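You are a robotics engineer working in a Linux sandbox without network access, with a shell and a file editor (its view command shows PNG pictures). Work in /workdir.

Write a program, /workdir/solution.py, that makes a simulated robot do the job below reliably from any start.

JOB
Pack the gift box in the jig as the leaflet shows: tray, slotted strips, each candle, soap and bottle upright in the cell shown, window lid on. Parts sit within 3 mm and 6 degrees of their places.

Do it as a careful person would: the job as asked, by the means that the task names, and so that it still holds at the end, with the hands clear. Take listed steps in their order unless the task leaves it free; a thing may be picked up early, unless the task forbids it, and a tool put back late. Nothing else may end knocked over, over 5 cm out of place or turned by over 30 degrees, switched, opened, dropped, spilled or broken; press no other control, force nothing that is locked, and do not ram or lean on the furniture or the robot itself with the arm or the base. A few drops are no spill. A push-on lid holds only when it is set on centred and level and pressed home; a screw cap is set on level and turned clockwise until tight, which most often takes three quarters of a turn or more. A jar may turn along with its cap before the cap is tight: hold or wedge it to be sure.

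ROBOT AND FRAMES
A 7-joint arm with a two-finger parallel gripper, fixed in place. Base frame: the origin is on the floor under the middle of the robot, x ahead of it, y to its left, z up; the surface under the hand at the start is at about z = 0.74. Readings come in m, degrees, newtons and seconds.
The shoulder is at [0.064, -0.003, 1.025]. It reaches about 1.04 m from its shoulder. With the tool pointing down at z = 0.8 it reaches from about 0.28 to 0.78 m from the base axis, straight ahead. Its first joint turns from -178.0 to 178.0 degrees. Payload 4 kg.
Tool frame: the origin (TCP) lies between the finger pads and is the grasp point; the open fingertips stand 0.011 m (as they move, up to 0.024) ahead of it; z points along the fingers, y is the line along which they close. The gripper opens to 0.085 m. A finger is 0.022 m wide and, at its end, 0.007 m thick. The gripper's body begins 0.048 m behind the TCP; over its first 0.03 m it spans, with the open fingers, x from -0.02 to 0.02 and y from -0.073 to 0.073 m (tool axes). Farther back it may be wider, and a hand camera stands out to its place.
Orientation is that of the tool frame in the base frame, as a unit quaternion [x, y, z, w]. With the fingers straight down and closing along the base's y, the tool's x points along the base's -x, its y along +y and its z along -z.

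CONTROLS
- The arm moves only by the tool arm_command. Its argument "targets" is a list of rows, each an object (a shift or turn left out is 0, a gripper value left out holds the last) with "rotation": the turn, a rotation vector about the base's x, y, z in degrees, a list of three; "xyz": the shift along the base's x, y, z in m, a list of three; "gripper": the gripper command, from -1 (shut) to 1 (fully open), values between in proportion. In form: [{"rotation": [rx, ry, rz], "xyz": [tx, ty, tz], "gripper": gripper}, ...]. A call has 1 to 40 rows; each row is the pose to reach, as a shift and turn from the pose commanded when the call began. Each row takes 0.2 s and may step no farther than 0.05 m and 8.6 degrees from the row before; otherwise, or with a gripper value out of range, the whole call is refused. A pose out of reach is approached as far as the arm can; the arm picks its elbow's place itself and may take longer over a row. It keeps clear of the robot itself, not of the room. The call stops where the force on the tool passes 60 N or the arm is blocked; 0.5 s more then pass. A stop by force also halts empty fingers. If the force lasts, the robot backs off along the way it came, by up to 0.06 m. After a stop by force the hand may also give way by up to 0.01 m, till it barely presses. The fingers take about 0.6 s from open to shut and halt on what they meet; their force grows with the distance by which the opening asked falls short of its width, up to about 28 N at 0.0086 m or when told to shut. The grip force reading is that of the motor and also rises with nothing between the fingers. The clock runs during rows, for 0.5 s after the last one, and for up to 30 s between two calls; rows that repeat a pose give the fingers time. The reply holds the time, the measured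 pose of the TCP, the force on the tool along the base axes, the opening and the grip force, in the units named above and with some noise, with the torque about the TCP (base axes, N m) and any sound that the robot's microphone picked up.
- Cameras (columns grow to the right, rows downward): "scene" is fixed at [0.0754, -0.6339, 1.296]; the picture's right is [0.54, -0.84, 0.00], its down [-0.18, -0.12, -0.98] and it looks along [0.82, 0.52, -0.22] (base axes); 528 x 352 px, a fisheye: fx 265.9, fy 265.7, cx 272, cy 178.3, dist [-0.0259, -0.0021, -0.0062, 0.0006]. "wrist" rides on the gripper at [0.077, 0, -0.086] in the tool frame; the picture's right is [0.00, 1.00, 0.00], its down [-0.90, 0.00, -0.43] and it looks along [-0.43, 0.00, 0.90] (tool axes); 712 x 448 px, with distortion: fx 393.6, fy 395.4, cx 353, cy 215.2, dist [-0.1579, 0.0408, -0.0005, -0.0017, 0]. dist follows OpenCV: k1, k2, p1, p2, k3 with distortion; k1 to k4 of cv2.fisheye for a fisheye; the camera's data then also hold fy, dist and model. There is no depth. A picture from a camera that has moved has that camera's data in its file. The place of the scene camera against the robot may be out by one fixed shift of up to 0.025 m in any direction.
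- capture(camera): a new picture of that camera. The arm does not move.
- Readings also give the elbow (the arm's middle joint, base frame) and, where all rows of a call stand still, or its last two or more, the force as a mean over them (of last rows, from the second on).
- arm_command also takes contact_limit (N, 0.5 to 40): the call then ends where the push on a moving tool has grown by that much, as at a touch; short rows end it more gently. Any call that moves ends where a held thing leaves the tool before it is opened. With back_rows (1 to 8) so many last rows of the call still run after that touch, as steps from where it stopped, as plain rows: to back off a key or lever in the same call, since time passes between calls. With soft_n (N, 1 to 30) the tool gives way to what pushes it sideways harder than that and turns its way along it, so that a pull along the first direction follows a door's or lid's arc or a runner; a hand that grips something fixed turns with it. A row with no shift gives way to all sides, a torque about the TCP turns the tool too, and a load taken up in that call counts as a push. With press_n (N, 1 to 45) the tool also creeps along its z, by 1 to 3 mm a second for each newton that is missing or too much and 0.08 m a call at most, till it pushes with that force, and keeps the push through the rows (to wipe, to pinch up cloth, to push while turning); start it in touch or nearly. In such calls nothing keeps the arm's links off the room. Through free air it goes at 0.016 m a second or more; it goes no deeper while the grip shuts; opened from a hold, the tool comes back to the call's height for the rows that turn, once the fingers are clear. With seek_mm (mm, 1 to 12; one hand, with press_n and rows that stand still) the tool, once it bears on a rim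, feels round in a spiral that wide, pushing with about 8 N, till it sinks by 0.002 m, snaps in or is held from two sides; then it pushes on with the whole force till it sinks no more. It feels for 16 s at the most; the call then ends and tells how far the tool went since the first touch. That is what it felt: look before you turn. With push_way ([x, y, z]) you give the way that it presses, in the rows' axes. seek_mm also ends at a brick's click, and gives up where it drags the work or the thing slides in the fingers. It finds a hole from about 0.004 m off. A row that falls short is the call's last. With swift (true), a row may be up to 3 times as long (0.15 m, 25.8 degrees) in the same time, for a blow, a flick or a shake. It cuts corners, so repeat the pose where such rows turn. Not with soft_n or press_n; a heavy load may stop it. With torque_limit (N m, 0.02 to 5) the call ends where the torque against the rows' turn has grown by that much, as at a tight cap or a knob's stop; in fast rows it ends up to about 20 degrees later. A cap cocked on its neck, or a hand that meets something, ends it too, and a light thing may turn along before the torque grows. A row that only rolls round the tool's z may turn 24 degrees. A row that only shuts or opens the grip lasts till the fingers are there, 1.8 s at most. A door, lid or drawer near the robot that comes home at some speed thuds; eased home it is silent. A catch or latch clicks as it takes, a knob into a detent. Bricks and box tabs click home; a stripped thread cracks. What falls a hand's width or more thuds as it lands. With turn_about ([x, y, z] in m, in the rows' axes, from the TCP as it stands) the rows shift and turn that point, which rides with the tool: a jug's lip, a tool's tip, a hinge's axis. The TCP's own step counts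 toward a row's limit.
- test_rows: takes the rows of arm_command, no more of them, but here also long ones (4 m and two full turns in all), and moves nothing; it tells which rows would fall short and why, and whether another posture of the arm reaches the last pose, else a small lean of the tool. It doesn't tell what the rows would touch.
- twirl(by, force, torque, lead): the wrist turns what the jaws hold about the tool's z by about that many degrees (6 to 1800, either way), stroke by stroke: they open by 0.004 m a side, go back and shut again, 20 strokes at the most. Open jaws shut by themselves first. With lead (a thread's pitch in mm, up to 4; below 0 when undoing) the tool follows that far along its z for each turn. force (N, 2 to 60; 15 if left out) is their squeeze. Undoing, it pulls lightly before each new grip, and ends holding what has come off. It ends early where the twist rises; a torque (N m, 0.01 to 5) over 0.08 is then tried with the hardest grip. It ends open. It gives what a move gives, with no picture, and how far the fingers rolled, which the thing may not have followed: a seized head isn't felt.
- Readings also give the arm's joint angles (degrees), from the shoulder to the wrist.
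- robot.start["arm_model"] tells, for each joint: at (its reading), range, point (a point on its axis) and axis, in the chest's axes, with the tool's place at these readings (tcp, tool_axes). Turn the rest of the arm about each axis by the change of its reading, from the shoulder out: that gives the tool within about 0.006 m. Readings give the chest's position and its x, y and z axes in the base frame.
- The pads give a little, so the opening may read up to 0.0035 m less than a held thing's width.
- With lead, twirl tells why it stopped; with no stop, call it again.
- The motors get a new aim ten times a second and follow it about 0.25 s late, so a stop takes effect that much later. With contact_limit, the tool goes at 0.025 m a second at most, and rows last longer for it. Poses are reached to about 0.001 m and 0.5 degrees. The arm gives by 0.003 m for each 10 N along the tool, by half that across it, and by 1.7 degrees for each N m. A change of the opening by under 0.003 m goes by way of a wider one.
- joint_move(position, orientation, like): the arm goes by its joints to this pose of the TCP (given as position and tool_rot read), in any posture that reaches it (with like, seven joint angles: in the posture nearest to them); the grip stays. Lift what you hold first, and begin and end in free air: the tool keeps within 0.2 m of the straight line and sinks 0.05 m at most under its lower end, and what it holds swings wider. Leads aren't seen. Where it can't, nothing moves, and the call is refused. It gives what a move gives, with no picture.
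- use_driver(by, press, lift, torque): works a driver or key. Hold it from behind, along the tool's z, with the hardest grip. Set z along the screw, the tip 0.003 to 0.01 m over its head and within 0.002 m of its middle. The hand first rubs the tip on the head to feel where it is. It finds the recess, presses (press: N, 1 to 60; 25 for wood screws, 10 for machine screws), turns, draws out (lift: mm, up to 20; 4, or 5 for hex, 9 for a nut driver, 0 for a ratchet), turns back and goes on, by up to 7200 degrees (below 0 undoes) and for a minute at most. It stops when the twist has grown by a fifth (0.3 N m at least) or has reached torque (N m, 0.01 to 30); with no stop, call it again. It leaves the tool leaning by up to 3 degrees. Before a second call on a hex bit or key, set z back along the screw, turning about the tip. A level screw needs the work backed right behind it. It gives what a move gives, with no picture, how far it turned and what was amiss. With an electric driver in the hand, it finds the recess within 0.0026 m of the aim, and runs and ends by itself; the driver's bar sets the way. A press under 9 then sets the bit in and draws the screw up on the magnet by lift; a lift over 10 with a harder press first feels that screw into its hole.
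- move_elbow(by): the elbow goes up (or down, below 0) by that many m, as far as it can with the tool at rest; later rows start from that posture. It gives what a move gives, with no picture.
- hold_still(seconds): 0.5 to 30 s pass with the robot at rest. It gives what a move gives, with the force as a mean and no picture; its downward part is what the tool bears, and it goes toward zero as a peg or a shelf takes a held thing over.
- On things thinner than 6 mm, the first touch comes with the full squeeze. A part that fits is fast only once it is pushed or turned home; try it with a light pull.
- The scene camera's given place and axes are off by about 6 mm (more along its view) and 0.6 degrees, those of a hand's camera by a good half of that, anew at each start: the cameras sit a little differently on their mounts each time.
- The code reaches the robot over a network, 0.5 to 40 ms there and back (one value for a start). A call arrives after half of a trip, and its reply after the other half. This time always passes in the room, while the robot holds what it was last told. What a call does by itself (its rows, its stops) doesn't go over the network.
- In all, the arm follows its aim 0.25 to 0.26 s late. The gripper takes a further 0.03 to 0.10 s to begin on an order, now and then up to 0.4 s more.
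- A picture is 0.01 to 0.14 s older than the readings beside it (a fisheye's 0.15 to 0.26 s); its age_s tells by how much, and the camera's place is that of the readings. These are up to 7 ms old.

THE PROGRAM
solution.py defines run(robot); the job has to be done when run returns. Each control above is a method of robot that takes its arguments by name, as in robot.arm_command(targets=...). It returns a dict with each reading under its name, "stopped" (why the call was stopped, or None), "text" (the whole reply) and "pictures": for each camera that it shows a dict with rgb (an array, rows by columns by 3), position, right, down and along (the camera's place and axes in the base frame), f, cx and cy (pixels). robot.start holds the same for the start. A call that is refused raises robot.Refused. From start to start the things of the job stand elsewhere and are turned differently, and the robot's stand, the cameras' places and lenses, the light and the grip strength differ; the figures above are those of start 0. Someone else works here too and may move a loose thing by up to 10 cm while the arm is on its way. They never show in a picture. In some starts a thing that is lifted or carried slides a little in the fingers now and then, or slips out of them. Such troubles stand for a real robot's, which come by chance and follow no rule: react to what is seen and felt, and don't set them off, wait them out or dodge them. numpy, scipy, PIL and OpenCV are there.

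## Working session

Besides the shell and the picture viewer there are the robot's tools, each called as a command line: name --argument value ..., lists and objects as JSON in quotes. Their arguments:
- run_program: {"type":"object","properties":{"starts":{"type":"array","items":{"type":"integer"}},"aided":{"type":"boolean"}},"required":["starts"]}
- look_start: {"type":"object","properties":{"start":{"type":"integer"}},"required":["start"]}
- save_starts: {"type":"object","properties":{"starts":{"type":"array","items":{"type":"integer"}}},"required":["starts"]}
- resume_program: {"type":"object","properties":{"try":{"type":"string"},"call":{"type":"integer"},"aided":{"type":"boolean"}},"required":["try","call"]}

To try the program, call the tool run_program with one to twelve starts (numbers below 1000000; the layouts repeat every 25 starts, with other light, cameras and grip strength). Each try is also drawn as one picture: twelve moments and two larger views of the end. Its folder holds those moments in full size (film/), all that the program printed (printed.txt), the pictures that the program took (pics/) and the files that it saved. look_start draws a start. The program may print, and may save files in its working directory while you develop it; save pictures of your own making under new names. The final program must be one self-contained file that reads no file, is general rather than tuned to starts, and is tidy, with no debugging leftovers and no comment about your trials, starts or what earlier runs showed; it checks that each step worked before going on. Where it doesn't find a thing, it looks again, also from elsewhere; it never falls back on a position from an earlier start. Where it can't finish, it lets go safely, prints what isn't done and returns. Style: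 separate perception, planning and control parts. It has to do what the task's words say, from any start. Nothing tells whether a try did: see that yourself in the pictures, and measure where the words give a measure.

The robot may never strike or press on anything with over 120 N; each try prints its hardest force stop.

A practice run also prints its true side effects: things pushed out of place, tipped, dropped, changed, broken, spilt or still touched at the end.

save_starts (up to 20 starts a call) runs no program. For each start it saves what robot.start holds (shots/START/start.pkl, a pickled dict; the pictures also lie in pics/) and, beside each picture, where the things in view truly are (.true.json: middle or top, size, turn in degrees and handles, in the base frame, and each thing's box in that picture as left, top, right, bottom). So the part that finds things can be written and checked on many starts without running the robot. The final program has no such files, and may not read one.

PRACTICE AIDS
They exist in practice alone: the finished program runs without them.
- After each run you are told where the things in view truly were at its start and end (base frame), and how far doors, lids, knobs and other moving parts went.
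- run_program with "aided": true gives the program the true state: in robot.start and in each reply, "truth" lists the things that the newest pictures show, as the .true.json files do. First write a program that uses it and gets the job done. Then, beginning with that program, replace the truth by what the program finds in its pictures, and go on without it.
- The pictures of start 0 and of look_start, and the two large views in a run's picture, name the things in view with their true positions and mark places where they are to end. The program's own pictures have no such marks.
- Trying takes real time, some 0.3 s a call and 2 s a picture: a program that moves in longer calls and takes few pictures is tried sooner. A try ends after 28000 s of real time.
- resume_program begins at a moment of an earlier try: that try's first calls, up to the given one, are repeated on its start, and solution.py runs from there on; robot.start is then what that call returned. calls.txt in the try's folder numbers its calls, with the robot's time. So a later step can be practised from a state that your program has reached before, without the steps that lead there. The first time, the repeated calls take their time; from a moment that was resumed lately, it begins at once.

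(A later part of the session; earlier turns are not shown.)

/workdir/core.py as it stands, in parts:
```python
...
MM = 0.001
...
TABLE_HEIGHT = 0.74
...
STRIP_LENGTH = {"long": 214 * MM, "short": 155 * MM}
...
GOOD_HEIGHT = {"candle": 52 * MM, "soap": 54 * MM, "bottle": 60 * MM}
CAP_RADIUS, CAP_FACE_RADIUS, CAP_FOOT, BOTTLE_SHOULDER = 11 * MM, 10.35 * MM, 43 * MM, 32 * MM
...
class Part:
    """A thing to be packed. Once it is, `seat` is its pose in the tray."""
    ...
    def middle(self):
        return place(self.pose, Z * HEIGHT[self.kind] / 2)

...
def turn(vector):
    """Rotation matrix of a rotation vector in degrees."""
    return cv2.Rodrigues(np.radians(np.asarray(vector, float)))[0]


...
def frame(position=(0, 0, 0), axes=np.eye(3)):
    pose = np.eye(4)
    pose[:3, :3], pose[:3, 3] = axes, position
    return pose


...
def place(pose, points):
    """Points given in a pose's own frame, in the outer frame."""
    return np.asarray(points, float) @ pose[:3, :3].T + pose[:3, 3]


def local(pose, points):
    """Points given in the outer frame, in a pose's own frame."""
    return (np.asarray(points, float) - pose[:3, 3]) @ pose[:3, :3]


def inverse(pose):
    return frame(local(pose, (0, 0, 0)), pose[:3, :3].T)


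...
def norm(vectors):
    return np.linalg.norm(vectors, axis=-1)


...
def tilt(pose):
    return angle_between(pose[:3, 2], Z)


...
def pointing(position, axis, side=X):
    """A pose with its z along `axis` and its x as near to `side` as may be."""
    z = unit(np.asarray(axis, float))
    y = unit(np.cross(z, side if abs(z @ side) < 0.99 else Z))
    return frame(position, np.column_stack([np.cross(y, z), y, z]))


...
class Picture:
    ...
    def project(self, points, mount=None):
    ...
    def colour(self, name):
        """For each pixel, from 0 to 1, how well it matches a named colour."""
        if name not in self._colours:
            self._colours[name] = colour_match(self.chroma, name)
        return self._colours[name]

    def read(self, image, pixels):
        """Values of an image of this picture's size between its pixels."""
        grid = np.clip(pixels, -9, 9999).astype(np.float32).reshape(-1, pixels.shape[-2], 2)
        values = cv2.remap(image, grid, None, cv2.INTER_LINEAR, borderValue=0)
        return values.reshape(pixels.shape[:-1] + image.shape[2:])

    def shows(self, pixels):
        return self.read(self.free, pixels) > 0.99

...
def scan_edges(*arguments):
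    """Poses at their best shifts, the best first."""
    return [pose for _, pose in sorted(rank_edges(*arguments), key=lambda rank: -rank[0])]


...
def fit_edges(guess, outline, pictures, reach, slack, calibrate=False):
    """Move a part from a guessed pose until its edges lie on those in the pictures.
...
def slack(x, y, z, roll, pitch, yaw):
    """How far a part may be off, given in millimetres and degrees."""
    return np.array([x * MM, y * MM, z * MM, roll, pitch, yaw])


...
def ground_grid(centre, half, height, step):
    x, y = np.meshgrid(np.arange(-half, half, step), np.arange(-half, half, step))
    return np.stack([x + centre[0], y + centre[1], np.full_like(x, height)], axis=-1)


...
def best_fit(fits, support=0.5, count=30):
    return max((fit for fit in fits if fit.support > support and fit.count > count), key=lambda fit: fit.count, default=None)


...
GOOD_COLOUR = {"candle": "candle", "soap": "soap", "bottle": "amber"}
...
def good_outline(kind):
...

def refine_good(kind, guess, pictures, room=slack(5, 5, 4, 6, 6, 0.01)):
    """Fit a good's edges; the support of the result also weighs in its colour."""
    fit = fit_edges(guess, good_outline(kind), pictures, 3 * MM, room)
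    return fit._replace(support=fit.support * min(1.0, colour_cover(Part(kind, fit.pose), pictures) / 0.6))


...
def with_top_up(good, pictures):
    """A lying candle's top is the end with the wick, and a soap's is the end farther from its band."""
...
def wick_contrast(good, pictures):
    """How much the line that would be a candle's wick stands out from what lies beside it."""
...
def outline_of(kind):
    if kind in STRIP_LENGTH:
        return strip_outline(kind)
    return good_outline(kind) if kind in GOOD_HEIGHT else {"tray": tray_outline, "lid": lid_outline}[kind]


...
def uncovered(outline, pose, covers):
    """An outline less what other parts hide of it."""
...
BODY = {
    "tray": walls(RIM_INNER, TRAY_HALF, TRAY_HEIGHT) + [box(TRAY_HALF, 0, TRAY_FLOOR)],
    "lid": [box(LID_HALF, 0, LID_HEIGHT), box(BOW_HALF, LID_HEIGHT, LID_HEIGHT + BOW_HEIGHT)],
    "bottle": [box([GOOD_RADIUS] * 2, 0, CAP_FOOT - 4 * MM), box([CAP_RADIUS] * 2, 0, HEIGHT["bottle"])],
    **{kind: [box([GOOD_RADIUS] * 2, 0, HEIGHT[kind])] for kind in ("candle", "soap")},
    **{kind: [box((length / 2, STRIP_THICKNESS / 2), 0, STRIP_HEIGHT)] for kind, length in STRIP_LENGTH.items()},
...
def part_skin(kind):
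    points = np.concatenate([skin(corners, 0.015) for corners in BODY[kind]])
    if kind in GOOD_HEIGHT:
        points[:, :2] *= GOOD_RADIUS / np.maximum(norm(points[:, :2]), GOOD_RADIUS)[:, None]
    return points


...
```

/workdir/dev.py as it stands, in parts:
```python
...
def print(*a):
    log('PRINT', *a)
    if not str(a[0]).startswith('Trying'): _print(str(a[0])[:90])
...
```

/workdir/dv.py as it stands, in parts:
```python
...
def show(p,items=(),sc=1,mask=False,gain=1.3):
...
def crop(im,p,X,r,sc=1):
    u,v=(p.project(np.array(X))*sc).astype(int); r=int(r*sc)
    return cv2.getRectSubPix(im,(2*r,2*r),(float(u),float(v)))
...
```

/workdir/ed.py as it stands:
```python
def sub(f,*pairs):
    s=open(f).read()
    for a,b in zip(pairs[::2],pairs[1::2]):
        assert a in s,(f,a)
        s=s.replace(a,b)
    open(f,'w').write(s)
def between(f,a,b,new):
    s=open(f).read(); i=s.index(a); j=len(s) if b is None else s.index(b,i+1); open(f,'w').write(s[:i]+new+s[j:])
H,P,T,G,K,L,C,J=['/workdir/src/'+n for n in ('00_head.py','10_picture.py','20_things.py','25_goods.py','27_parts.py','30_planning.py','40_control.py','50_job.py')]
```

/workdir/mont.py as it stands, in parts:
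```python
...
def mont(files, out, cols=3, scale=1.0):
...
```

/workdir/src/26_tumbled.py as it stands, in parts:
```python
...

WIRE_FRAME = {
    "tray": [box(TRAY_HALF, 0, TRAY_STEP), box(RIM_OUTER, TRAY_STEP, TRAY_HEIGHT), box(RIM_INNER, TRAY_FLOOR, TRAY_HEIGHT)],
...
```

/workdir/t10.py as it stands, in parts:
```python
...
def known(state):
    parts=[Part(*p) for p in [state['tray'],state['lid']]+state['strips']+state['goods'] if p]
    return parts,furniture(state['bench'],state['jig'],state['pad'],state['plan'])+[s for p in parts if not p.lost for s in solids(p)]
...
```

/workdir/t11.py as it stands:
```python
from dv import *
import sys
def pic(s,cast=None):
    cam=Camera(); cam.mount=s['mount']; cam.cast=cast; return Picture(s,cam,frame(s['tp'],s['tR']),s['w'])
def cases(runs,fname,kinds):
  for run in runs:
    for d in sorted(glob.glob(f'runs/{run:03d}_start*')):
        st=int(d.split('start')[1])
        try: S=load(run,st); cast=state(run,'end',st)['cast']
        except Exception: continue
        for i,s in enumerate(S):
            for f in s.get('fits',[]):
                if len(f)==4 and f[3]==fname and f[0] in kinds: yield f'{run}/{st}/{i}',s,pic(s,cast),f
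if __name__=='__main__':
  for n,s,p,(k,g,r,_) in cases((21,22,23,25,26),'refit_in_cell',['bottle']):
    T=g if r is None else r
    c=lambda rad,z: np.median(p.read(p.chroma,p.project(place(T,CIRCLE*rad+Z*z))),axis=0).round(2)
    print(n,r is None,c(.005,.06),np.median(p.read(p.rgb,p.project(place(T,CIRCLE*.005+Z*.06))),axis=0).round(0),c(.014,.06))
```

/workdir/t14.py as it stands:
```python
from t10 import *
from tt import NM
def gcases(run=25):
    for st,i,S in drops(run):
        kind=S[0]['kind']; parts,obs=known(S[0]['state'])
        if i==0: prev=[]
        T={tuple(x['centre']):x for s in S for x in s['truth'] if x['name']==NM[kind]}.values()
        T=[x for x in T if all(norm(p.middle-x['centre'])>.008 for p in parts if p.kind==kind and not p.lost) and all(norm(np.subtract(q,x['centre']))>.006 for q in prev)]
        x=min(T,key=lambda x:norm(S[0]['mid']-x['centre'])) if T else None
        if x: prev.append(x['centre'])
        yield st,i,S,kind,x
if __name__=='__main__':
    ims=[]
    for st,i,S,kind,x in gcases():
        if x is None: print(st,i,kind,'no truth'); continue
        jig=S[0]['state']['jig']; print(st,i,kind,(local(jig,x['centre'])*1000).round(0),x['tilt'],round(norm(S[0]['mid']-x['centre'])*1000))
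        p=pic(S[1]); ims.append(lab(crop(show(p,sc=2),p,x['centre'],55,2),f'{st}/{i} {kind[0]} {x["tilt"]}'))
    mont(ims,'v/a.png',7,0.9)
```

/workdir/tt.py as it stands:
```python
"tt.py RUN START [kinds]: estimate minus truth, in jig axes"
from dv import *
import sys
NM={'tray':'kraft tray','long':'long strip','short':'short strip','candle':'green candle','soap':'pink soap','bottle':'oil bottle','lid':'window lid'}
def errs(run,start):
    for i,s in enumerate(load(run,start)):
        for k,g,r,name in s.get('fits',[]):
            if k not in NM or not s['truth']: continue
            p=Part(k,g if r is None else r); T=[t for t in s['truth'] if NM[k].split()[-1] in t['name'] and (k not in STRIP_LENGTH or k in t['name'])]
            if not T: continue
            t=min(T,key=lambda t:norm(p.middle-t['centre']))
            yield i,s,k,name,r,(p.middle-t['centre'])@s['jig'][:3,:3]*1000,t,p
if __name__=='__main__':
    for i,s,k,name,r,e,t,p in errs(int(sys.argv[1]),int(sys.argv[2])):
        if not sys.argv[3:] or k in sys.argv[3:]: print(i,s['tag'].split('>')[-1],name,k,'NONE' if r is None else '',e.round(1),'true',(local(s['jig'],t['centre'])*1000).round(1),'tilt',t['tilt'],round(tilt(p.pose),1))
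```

```bash
cd /workdir && cp -r src src_v2 && cat >> src/26_tumbled.py <<'E'
def directions(count):
    """Unit vectors spread evenly over the sphere, from up to down."""
    height = 1 - (2 * np.arange(count) + 1) / count
    angle = np.arange(count) * np.pi * (3 - np.sqrt(5))
    return np.column_stack([np.sqrt(1 - height ** 2) * np.cos(angle), np.sqrt(1 - height ** 2) * np.sin(angle), height])


def colour_blobs(kind, pictures, centre, known):
    """Points near a centre where all pictures show a good's colour that no known good accounts for."""
    grid = np.stack([ground_grid(centre, SEARCH_RADIUS, TABLE_HEIGHT + z, 5 * MM) for z in np.arange(0.015, 0.11, 5 * MM)])
    stack = []
    for picture in pictures:
        match = picture.colour(GOOD_COLOUR[kind]) * picture.free
        for other in known:
            if other.kind == kind:
                pixels = np.clip(picture.project(place(other.pose, part_skin(kind))), -3000, 3000)
                cv2.fillConvexPoly(match, cv2.convexHull(pixels.astype(np.int32)), 0)
        match, pixels = cv2.GaussianBlur(match, (0, 0), 0.011 * picture.focal[0] / norm(centre - picture.eye)), picture.project(grid)
        stack.append(np.where(picture.shows(pixels), picture.read(match, pixels), np.nan))
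    seen = np.isfinite(stack).sum(axis=0)
    score = np.nanprod(stack, axis=0) ** (1 / np.maximum(seen, 1)) * (seen > 1) * (seen / len(pictures)) ** 0.5
    for _ in range(3):
        at = np.unravel_index(score.argmax(), score.shape)
        if score[at] < (0.1 if kind == "bottle" else 0.2):
            return
        yield grid[at]
        score[norm(grid - grid[at]) < 0.03] = 0


def find_tumbled_good(kind, pictures, centre, known):
    """The pose of a good that rests in any way near a centre, and is not one of the known parts, or None."""
    outline, ticks = good_outline(kind), np.arange(-12, 13, 4) * MM
    mark = BOTTLE_SHOULDER if kind == "bottle" else GOOD_HEIGHT[kind] / 2
    axes = [Z, *directions(160)[:140 if kind == "bottle" else 84]]
    fits = []
    for spot in colour_blobs(kind, pictures, centre, known):
        covers = [part for part in known if part.kind in BODY and norm(part.middle - spot) < 0.15]
        poses = [pointing(spot - mark * axis, axis) for axis in axes]
        for guess in scan_edges(poses, np.array(list(product(ticks, repeat=3))), outline, pictures, 3 * MM)[:6]:
            rough = fit_edges(guess, outline, pictures, 5 * MM, slack(5, 5, 5, 10, 10, 0.01))
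            fit = refine_good(kind, rough.pose, pictures, covers=covers)
            if tilt(fit.pose) < 14:
                erect = frame(place(fit.pose, 0.04 * Z) - 0.04 * Z)
                erect = refine_good(kind, erect, pictures, slack(5, 5, 4, 0.1, 0.1, 0.01), covers)
                fits.append(erect._replace(count=1.12 * erect.count))
            fits.append(fit)
    fits = [fit for fit in fits if all(norm(Part(kind, fit.pose).middle - part.middle) > 0.028 for part in known if part.kind in GOOD_HEIGHT)]
    fit = best_fit(fits, support=0.45, count=35)
    return None if fit is None else with_top_up(Part(kind, fit.pose), pictures).pose


E
python3 - <<'E'
from ed import *
U='/workdir/src/26_tumbled.py'
sub(U,'WIRE_FRAME = {','SEARCH_RADIUS = 0.17\nWIRE_FRAME = {')
sub(G,'''def refine_good(kind, guess, pictures, room=slack(5, 5, 4, 6, 6, 0.01)):''','''def refine_good(kind, guess, pictures, room=slack(5, 5, 4, 6, 6, 0.01), covers=()):''',
 'fit_edges(guess, good_outline(kind), pictures, 3 * MM, room)','fit_edges(guess, uncovered(good_outline(kind), guess, covers), pictures, 3 * MM, room)')
E
cat > t15.py <<'E'
from t14 import *
ims=[]; prev=[]; last=None
for st,i,S,kind,x in gcases():
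    if st!=last: prev=[]; last=st
    if kind not in GOOD_HEIGHT or sys.argv[1:] and f'{st}/{i}' not in sys.argv[1:] and str(st) not in sys.argv[1:]: continue
    P=[pic(s) for s in S]; parts,obs=known(S[0]['state']); K=[p for p in parts if not p.lost]+prev
    t=time.time(); pose=find_tumbled_good(kind,P,S[0]['mid'],K); t=time.time()-t
    if pose is None: print(st,i,kind,'NONE',x and x['tilt'],round(t,1)); continue
    p=Part(kind,pose); prev.append(p)
    T=[y for s in S for y in s['truth'] if y['name']==NM[kind]]; x=min(T,key=lambda y:norm(p.middle-y['centre'])) if T else None
    f=refine_good(kind,pose,P,covers=K)
    print(st,i,kind,x and ((p.middle-x['centre'])*1000).round(1),'tilt',round(tilt(pose)),x and x['tilt'],f'{f.support:.2f}/{f.count}',round(t,1))
    q=P[1] if P[1].shows(P[1].project(p.middle[None])).all() else P[0]
    ims.append(lab(crop(show(q,[(pose,good_outline(kind))],sc=2),q,p.middle,55,2),f'{st}/{i} {kind[0]} {tilt(pose):.0f}'))
mont(ims,'v/a.png',7,0.9)
E
python3 t15.py
```

```text
27 0 soap [ 130.5 -121.7   -0.1] tilt 0 17 0.90/283 3.2
27 1 candle [ 0.6 -0.1 -0.5] tilt 0 0 0.88/230 2.4
27 2 bottle [131.    4.2 -12.1] tilt 90 0 0.60/269 2.9
27 3 soap [ 0.9 -0.4 -0.8] tilt 0 0 0.62/188 3.3
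27 4 bottle [ 0.7  0.2 -0.5] tilt 0 0 0.75/299 4.8
27 5 candle [ 0.7  0.1 -0.5] tilt 48 47 0.79/179 2.4
28 0 soap [-0.8 -0.6 -2.7] tilt 0 0 0.83/262 3.6
28 1 candle [-0.5  0.1  0.5] tilt 50 49 0.71/131 2.1
28 2 bottle [-0.   0.5 -1.7] tilt 30 32 0.70/231 4.7
28 3 soap [-0.5 -0.2 -1.4] tilt 0 0 0.72/242 3.2
28 4 bottle [-53.7  44.2   3.4] tilt 43 0 0.68/244 4.8
28 5 soap [  97.1 -124.7   -1.1] tilt 0 0 0.80/279 3.1
28 6 candle [-0.   0.8 -2. ] tilt 18 161 0.76/197 2.2
28 7 bottle [ 1.4 -1.2 -3.5] tilt 0 0 0.63/269 3.3
28 8 candle [-0.  -0.3 -1.7] tilt 62 60 0.70/165 2.3
28 9 bottle [ 0.6 -0.1 -1.1] tilt 81 81 0.68/252 4.6
28 10 soap [ 0.2  0.2 -1.3] tilt 0 0 0.76/239 2.8
28 11 candle NONE 90 0.0
30 1 soap [-0.2 -1.  -1.1] tilt 0 0 0.73/229 3.0
30 2 soap [-0.1 -0.7 -1.2] tilt 0 0 0.68/235 2.7
30 3 bottle [-1.  -0.5 -0.8] tilt 66 65 0.69/246 4.3
30 4 soap [-233.1    3.8   17. ] tilt 0 0 0.70/148 3.1
30 5 bottle [-0.9 -0.4 -0.1] tilt 0 0 0.72/290 3.2
30 6 candle [-0.9 -1.1  0.3] tilt 89 90 0.77/202 1.9
30 7 soap [-1.1 -1.3 -0.1] tilt 0 0 0.86/300 2.7
30 8 candle [-1.4 -0.7 -2.4] tilt 0 0 0.63/156 2.7
```

View /workdir/v/a.png

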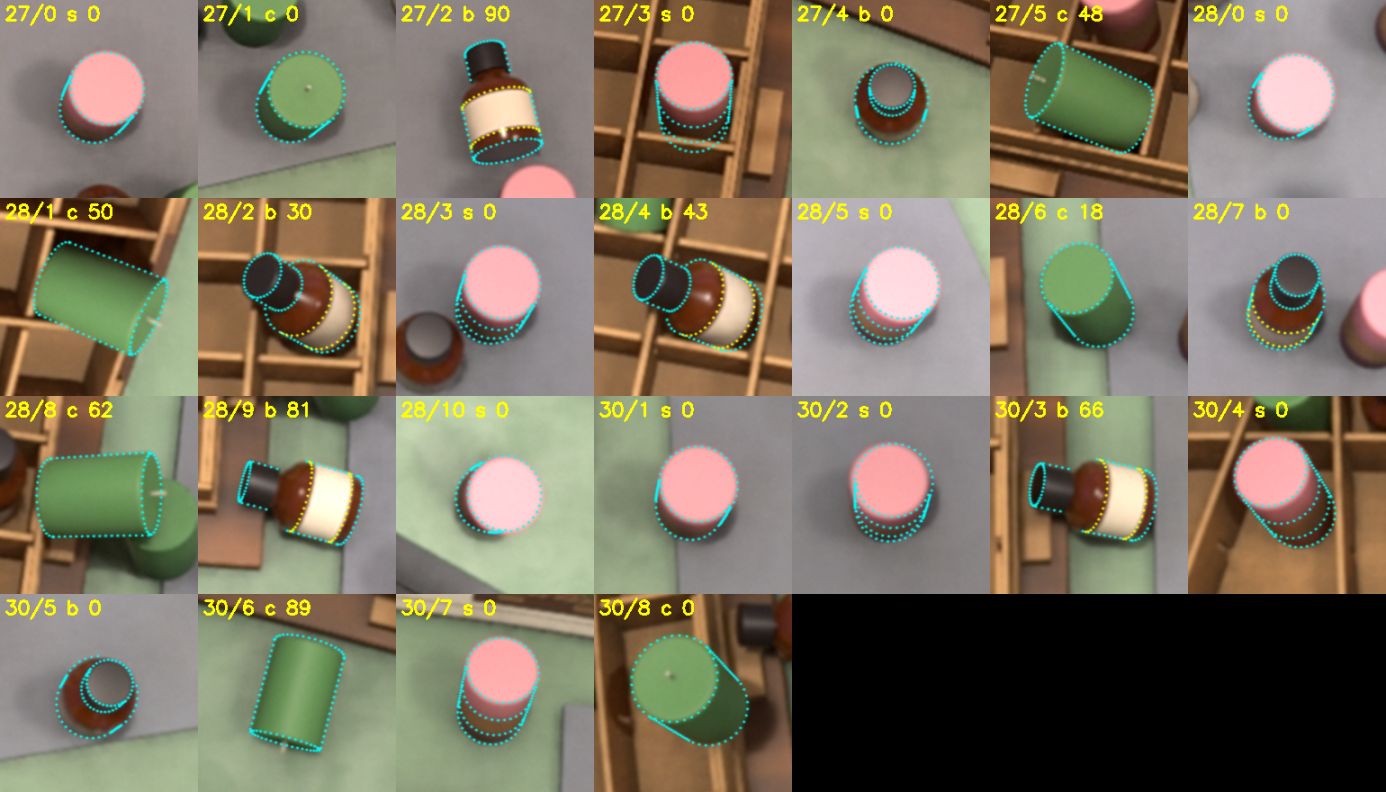

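```bash
cd /workdir && cat > t16.py <<'E'
from t14 import *
prev=[]; last=None
for st,i,S,kind,x in gcases():
    if st!=last: prev=[]; last=st
    if kind!='candle': continue
    P=[pic(s) for s in S]; parts,obs=known(S[0]['state']); K=[p for p in parts if not p.lost]+prev
    pose=find_tumbled_good(kind,P,S[0]['mid'],K)
    if pose is None: continue
    p=Part(kind,pose); prev.append(p); f=Part(kind,pose@frame(Z*.052,turn(X*180)))
    print(st,i,x['tilt'],[round(wick_contrast(p,[q]),2) for q in P],[round(wick_contrast(f,[q]),2) for q in P])
E
python3 t16.py; grep -h "refit_held \(long\|short\)" runs/02[1-6]_start*/log.txt | sed 's/.*refit_held \([a-z]*\).*moved \[\([^]]*\)\] \[\([^]]*\)\].*/\1 \2 \3/' | awk '{printf "%s:%s/%s/%s ", substr($1,1,1),$2,$3,$7}' | fold -w 200
```

```text
27 1 0 [np.float32(0.25), np.float32(0.33), np.float32(0.32)] [np.float32(0.05), np.float32(0.01), np.float32(0.07)]
27 5 47 [np.float32(0.98), np.float32(0.77), np.float32(1.46)] [np.float32(0.03), np.float32(0.03), np.float32(0.11)]
28 1 49 [np.float32(0.29), 0.0, np.float32(0.58)] [np.float32(0.07), np.float32(0.1), np.float32(0.03)]
28 6 161 [np.float32(0.01), np.float32(0.02), np.float32(0.02)] [np.float32(0.02), np.float32(0.04), np.float32(0.05)]
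28 8 60 [np.float32(0.07), np.float32(0.67), np.float32(0.52)] [np.float32(0.15), np.float32(0.04), np.float32(0.02)]
30 6 90 [np.float32(0.22), np.float32(0.36), np.float32(0.03)] [np.float32(0.02), np.float32(0.07), np.float32(0.07)]
30 8 0 [np.float32(0.24), np.float32(0.24), np.float32(0.16)] [np.float32(0.02), np.float32(0.04), np.float32(0.03)]
l:2.4/0.1/0.2 l:2.7/0.1/0.2 s:0.7/0.2/0.1 s:0./0.2/0.1 s:1./0.3/0.1 l:-4.2/-0.7/-0.1 l:1.9/-0.2/0.2 l:0./0./0. l:-3.6/-0.7/-0.1 l:2.2/-0.1/0.1 l:-1.4/-0.6/-0.1 l:-3./-0.7/-0.1 l:2.6/-0.1/0. l:-2.4/-0.
7/-0.1 l:2.6/-0.1/0. l:-3.5/-0.7/-0.1 l:2.3/-0.1/0. l:-2.2/-0.6/-0.1 l:1.9/-0.5/-0.1 l:-2.3/-0.5/-0.2 l:-1.4/-0.3/0.1 l:2.1/-0.5/-0.2 l:-0.2/-0.6/-0.2 l:-0.7/0.2/0. l:-0.2/0.2/0. l:-1.5/0.3/-0.1 l:-1.
2/-0./0.2 s:-0.6/0.1/0.1 s:0.5/0.1/-0.2 s:-0.6/0.1/-0. l:2.6/0.4/0.2 l:0.1/0.5/0.1 s:-1.4/0.4/0.2 s:-1.5/0.4/0.1 s:-0.5/0.4/0.1 l:0.2/0.5/0.1 s:-0.8/0.6/0.1 s:-0.2/0.1/-0.1 s:0.1/0./0. s:-0./0.5/0.1 s
:0.2/0.6/0.1 l:0.2/-0.3/-0.1 l:-1./-0.2/-0. s:-0.2/-0.3/0. s:-1./-0.4/0.1 s:-1.6/-0.3/0. l:-0.7/0.2/0.1 l:-2.2/0.2/-0. s:-2./0.2/0.1 s:0.2/0.2/0.1 s:0.7/0.2/0.1 l:-0./-0.2/-0.8 l:-0./-0.3/0.1 l:-0.1/-
0.3/-0.7 l:-0.1/-0.2/0.1 l:-1./-0.3/-0.7 l:-0.1/-0.2/0.1 l:-0.6/-0.3/-0.7 l:0.1/-0.1/0.1 l:-1./-0.2/-0.8 l:2.7/-0.1/0.1 l:-0.1/-0.3/-0.7 l:-0./-0.1/0.1 l:0.4/-0.3/-0.7 l:-0.2/-0.2/0.2 l:1.4/-0.3/-0.7 
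l:0.5/0.1/0. l:-0.4/0.1/0. s:-0.8/0.1/0.1 s:-0.2/0.1/0.1 
```

```bash
cd /workdir && cat > t17.py <<'E'
from t11 import *
ims=[]
want=sys.argv[1:]
for n,s,p,(k,g,r,_) in cases((21,22,23,26),'refit_held',['long','short']):
    if n in want:
        im=show(p,[(r,outline_of(k))],sc=2,gain=1.6); u,v=(p.project(place(g,(STRIP_LENGTH[k]/2-.02,0,.03)))*2).astype(int)
        a=im[:620,u-70:u+70]; b=show(p,sc=2,gain=1.6)[:620,u-70:u+70]
        ims.append(lab(np.hstack([a,b]),n))
    if not want and abs(local(g,r[:3,3])[0])>.002: print(n,k,(local(g,r[:3,3])*1000).round(1),s['tag'][:40])
if want: mont(ims,'v/a.png',5,1)
E
python3 t17.py; python3 t17.py 26/3/15 26/3/16 26/2/17 26/1/14 26/2/15
```

```text
22/26/15 long [ 2.4  0.1 -0. ] pack_strip>carry
22/26/17 long [ 2.7  0.1 -0. ] pack_strip>carry
22/37/15 long [-4.2 -0.7 -0. ] pack_strip>carry
22/37/18 long [-3.6 -0.7 -0. ] pack_strip>carry
22/37/19 long [ 2.2 -0.1 -0. ] pack_strip>square_strip>carry
22/37/21 long [-3.  -0.7 -0. ] pack_strip>carry
22/37/22 long [ 2.6 -0.1 -0. ] pack_strip>square_strip>carry
22/37/23 long [-2.4 -0.7 -0. ] pack_strip>carry
22/37/24 long [ 2.6 -0.1 -0. ] pack_strip>square_strip>carry
22/37/25 long [-3.5 -0.7 -0. ] pack_strip>carry
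22/37/26 long [ 2.3 -0.1 -0. ] pack_strip>square_strip>carry
22/37/27 long [-2.2 -0.6 -0. ] pack_strip>carry
23/29/17 long [-2.3 -0.5  0. ] pack_strip>carry
23/29/19 long [ 2.1 -0.5 -0. ] pack_strip>carry
26/2/19 long [-2.2  0.2 -0. ] pack_strip>carry
26/2/21 short [-2.   0.2 -0. ] pack_strip>carry
26/3/28 long [ 2.7 -0.1  0. ] pack_strip>square_strip>carry
```

View /workdir/v/a.png

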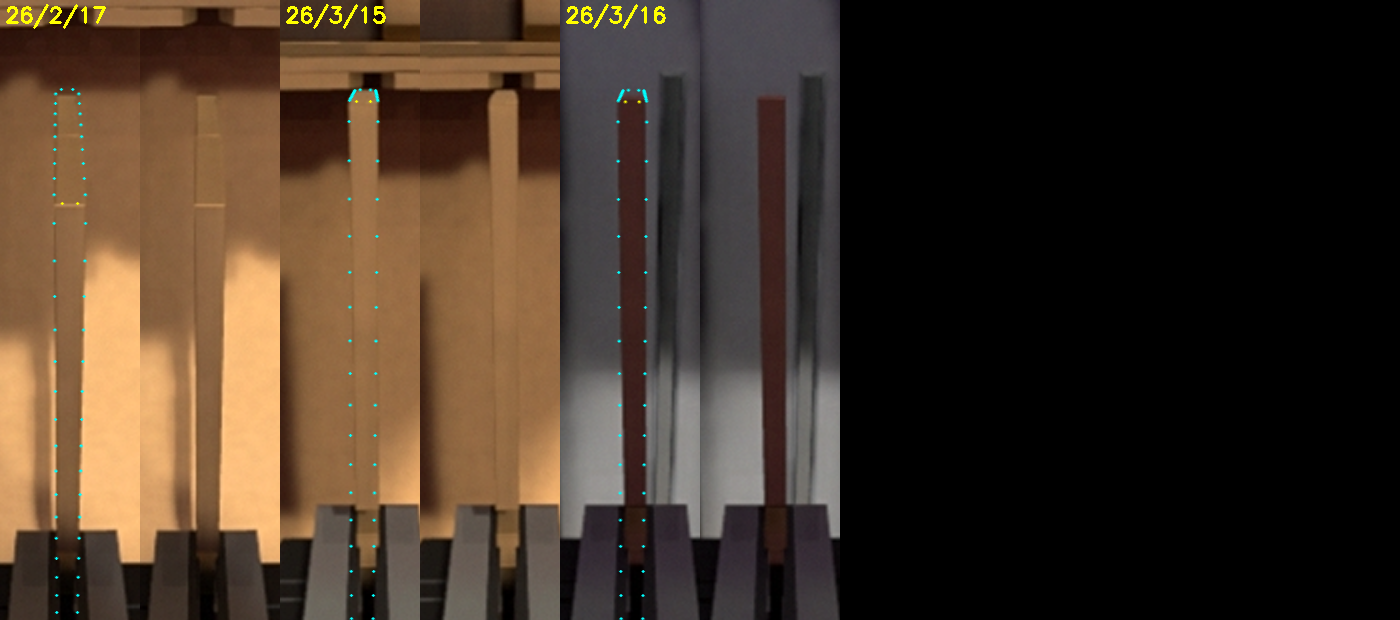

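```bash
cd /workdir && cat > t18.py <<'E'
from t11 import *
def centre(p,s,x,z,w):
    # lateral offset of the middle between two edges near y=+-w
    ys=np.arange(-w-.003,w+.003,.00005); out=[]
    v=sum(p.read(p.logs,p.project(place(p.tool,np.column_stack([np.full_like(ys,x+d),ys,np.full_like(ys,z)])))) for d in np.linspace(-.003,.003,7))/7
    g=norm(v[4:]-v[:-4]); y=ys[2:-2]; n=int(round(2*w/.00005))
    sc=np.array([max(np.sqrt(g[i]*g[i+k]) for k in range(n-4,n+5) if i+k<len(g)) for i in range(len(g)-n)])
    sc=np.convolve(sc,np.ones(7),'same'); i=sc.argmax(); return (y[i]+w)*1000
last=None
for n,s,p,(k,g,r,_) in cases((21,22,23,24,25,26),'refit_held',['long','short']):
    G=inverse(p.tool)@g; L=STRIP_LENGTH[k]/2
    pts=[place(G,(L-d,0,.036)) for d in (.006,.025,.045)]
    key=n.rsplit('/',1)[0]
    if key!=last: print(key,'mount',(s['mount']*[1e3,1e3,1e3,1,1,1]).round(2)); last=key; c=0
    c+=1
    if c<4: print('   ',k,[round(centre(p,s,q[0],q[2],.0015),2).item() for q in pts])
E
python3 t18.py
```

```text
22/26 mount [ 0.29  0.28  1.9   0.32  0.   -0.01]
    long [-0.5, -0.35, -0.3]
    long [-0.35, -0.3, -0.95]
    short [-0.25, -0.2, -0.35]
22/37 mount [ 1.57  1.26 -2.63 -0.11 -0.37  0.27]
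    long [0.9, 0.75, 1.15]
    long [-2.35, -2.2, 1.0]
    long [-0.6, -1.6, -0.5]
23/29 mount [-1.3  -0.25  1.38 -0.03  0.04 -0.14]
    long [0.75, 0.8, 0.9]
    long [0.75, 0.8, 0.9]
    long [0.95, 0.95, 1.2]
23/37 mount [ 1.57  1.08 -2.66 -0.14 -0.37  0.29]
    long [1.4, 0.9, 0.55]
24/32 mount [ 2.55 -0.71 -1.74 -0.18  0.08 -0.04]
    long [-0.25, -0.05, -0.35]
    long [-0.1, -0.0, -0.2]
25/27 mount [ -3.17   2.08 -10.21  -0.07  -0.06   0.  ]
    long [-0.0, -0.55, -0.55]
    long [-0.25, -0.75, -0.1]
    short [-0.5, -0.6, -0.55]
25/28 mount [ 1.94  1.16 -4.17 -0.33  0.06 -0.18]
    long [-0.7, -0.6, -0.5]
    long [-0.6, -0.55, -0.5]
    short [-0.7, -0.4, -0.5]
25/30 mount [ 0.88  0.13 -1.34  0.01  0.18 -0.08]
    long [-0.7, -0.9, -0.8]
    short [-0.7, -0.6, -0.7]
    short [-0.7, -0.65, -0.7]
26/1 mount [-2.72  0.14  2.42  0.21 -0.01 -0.09]
    long [0.1, 0.1, 0.1]
    long [0.05, -0.0, 0.6]
    short [0.3, 0.3, -0.05]
26/2 mount [-0.89 -1.68  4.79 -0.05 -0.05  0.11]
    long [-0.45, -0.2, -0.65]
    long [-0.05, -0.3, -0.4]
    short [-0.25, -0.35, -0.35]
26/3 mount [ 1.73  2.32  7.61 -0.31 -0.18  0.29]
    long [1.6, 1.9, 1.85]
    long [1.7, 1.65, 1.7]
    long [1.65, 1.65, 1.65]
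26/4 mount [-1.18 -0.6   4.68 -0.01 -0.28 -0.01]
    long [-0.1, -0.05, 0.1]
    long [-0.1, -0.05, 0.15]
    short [-0.1, -0.0, -0.15]
```

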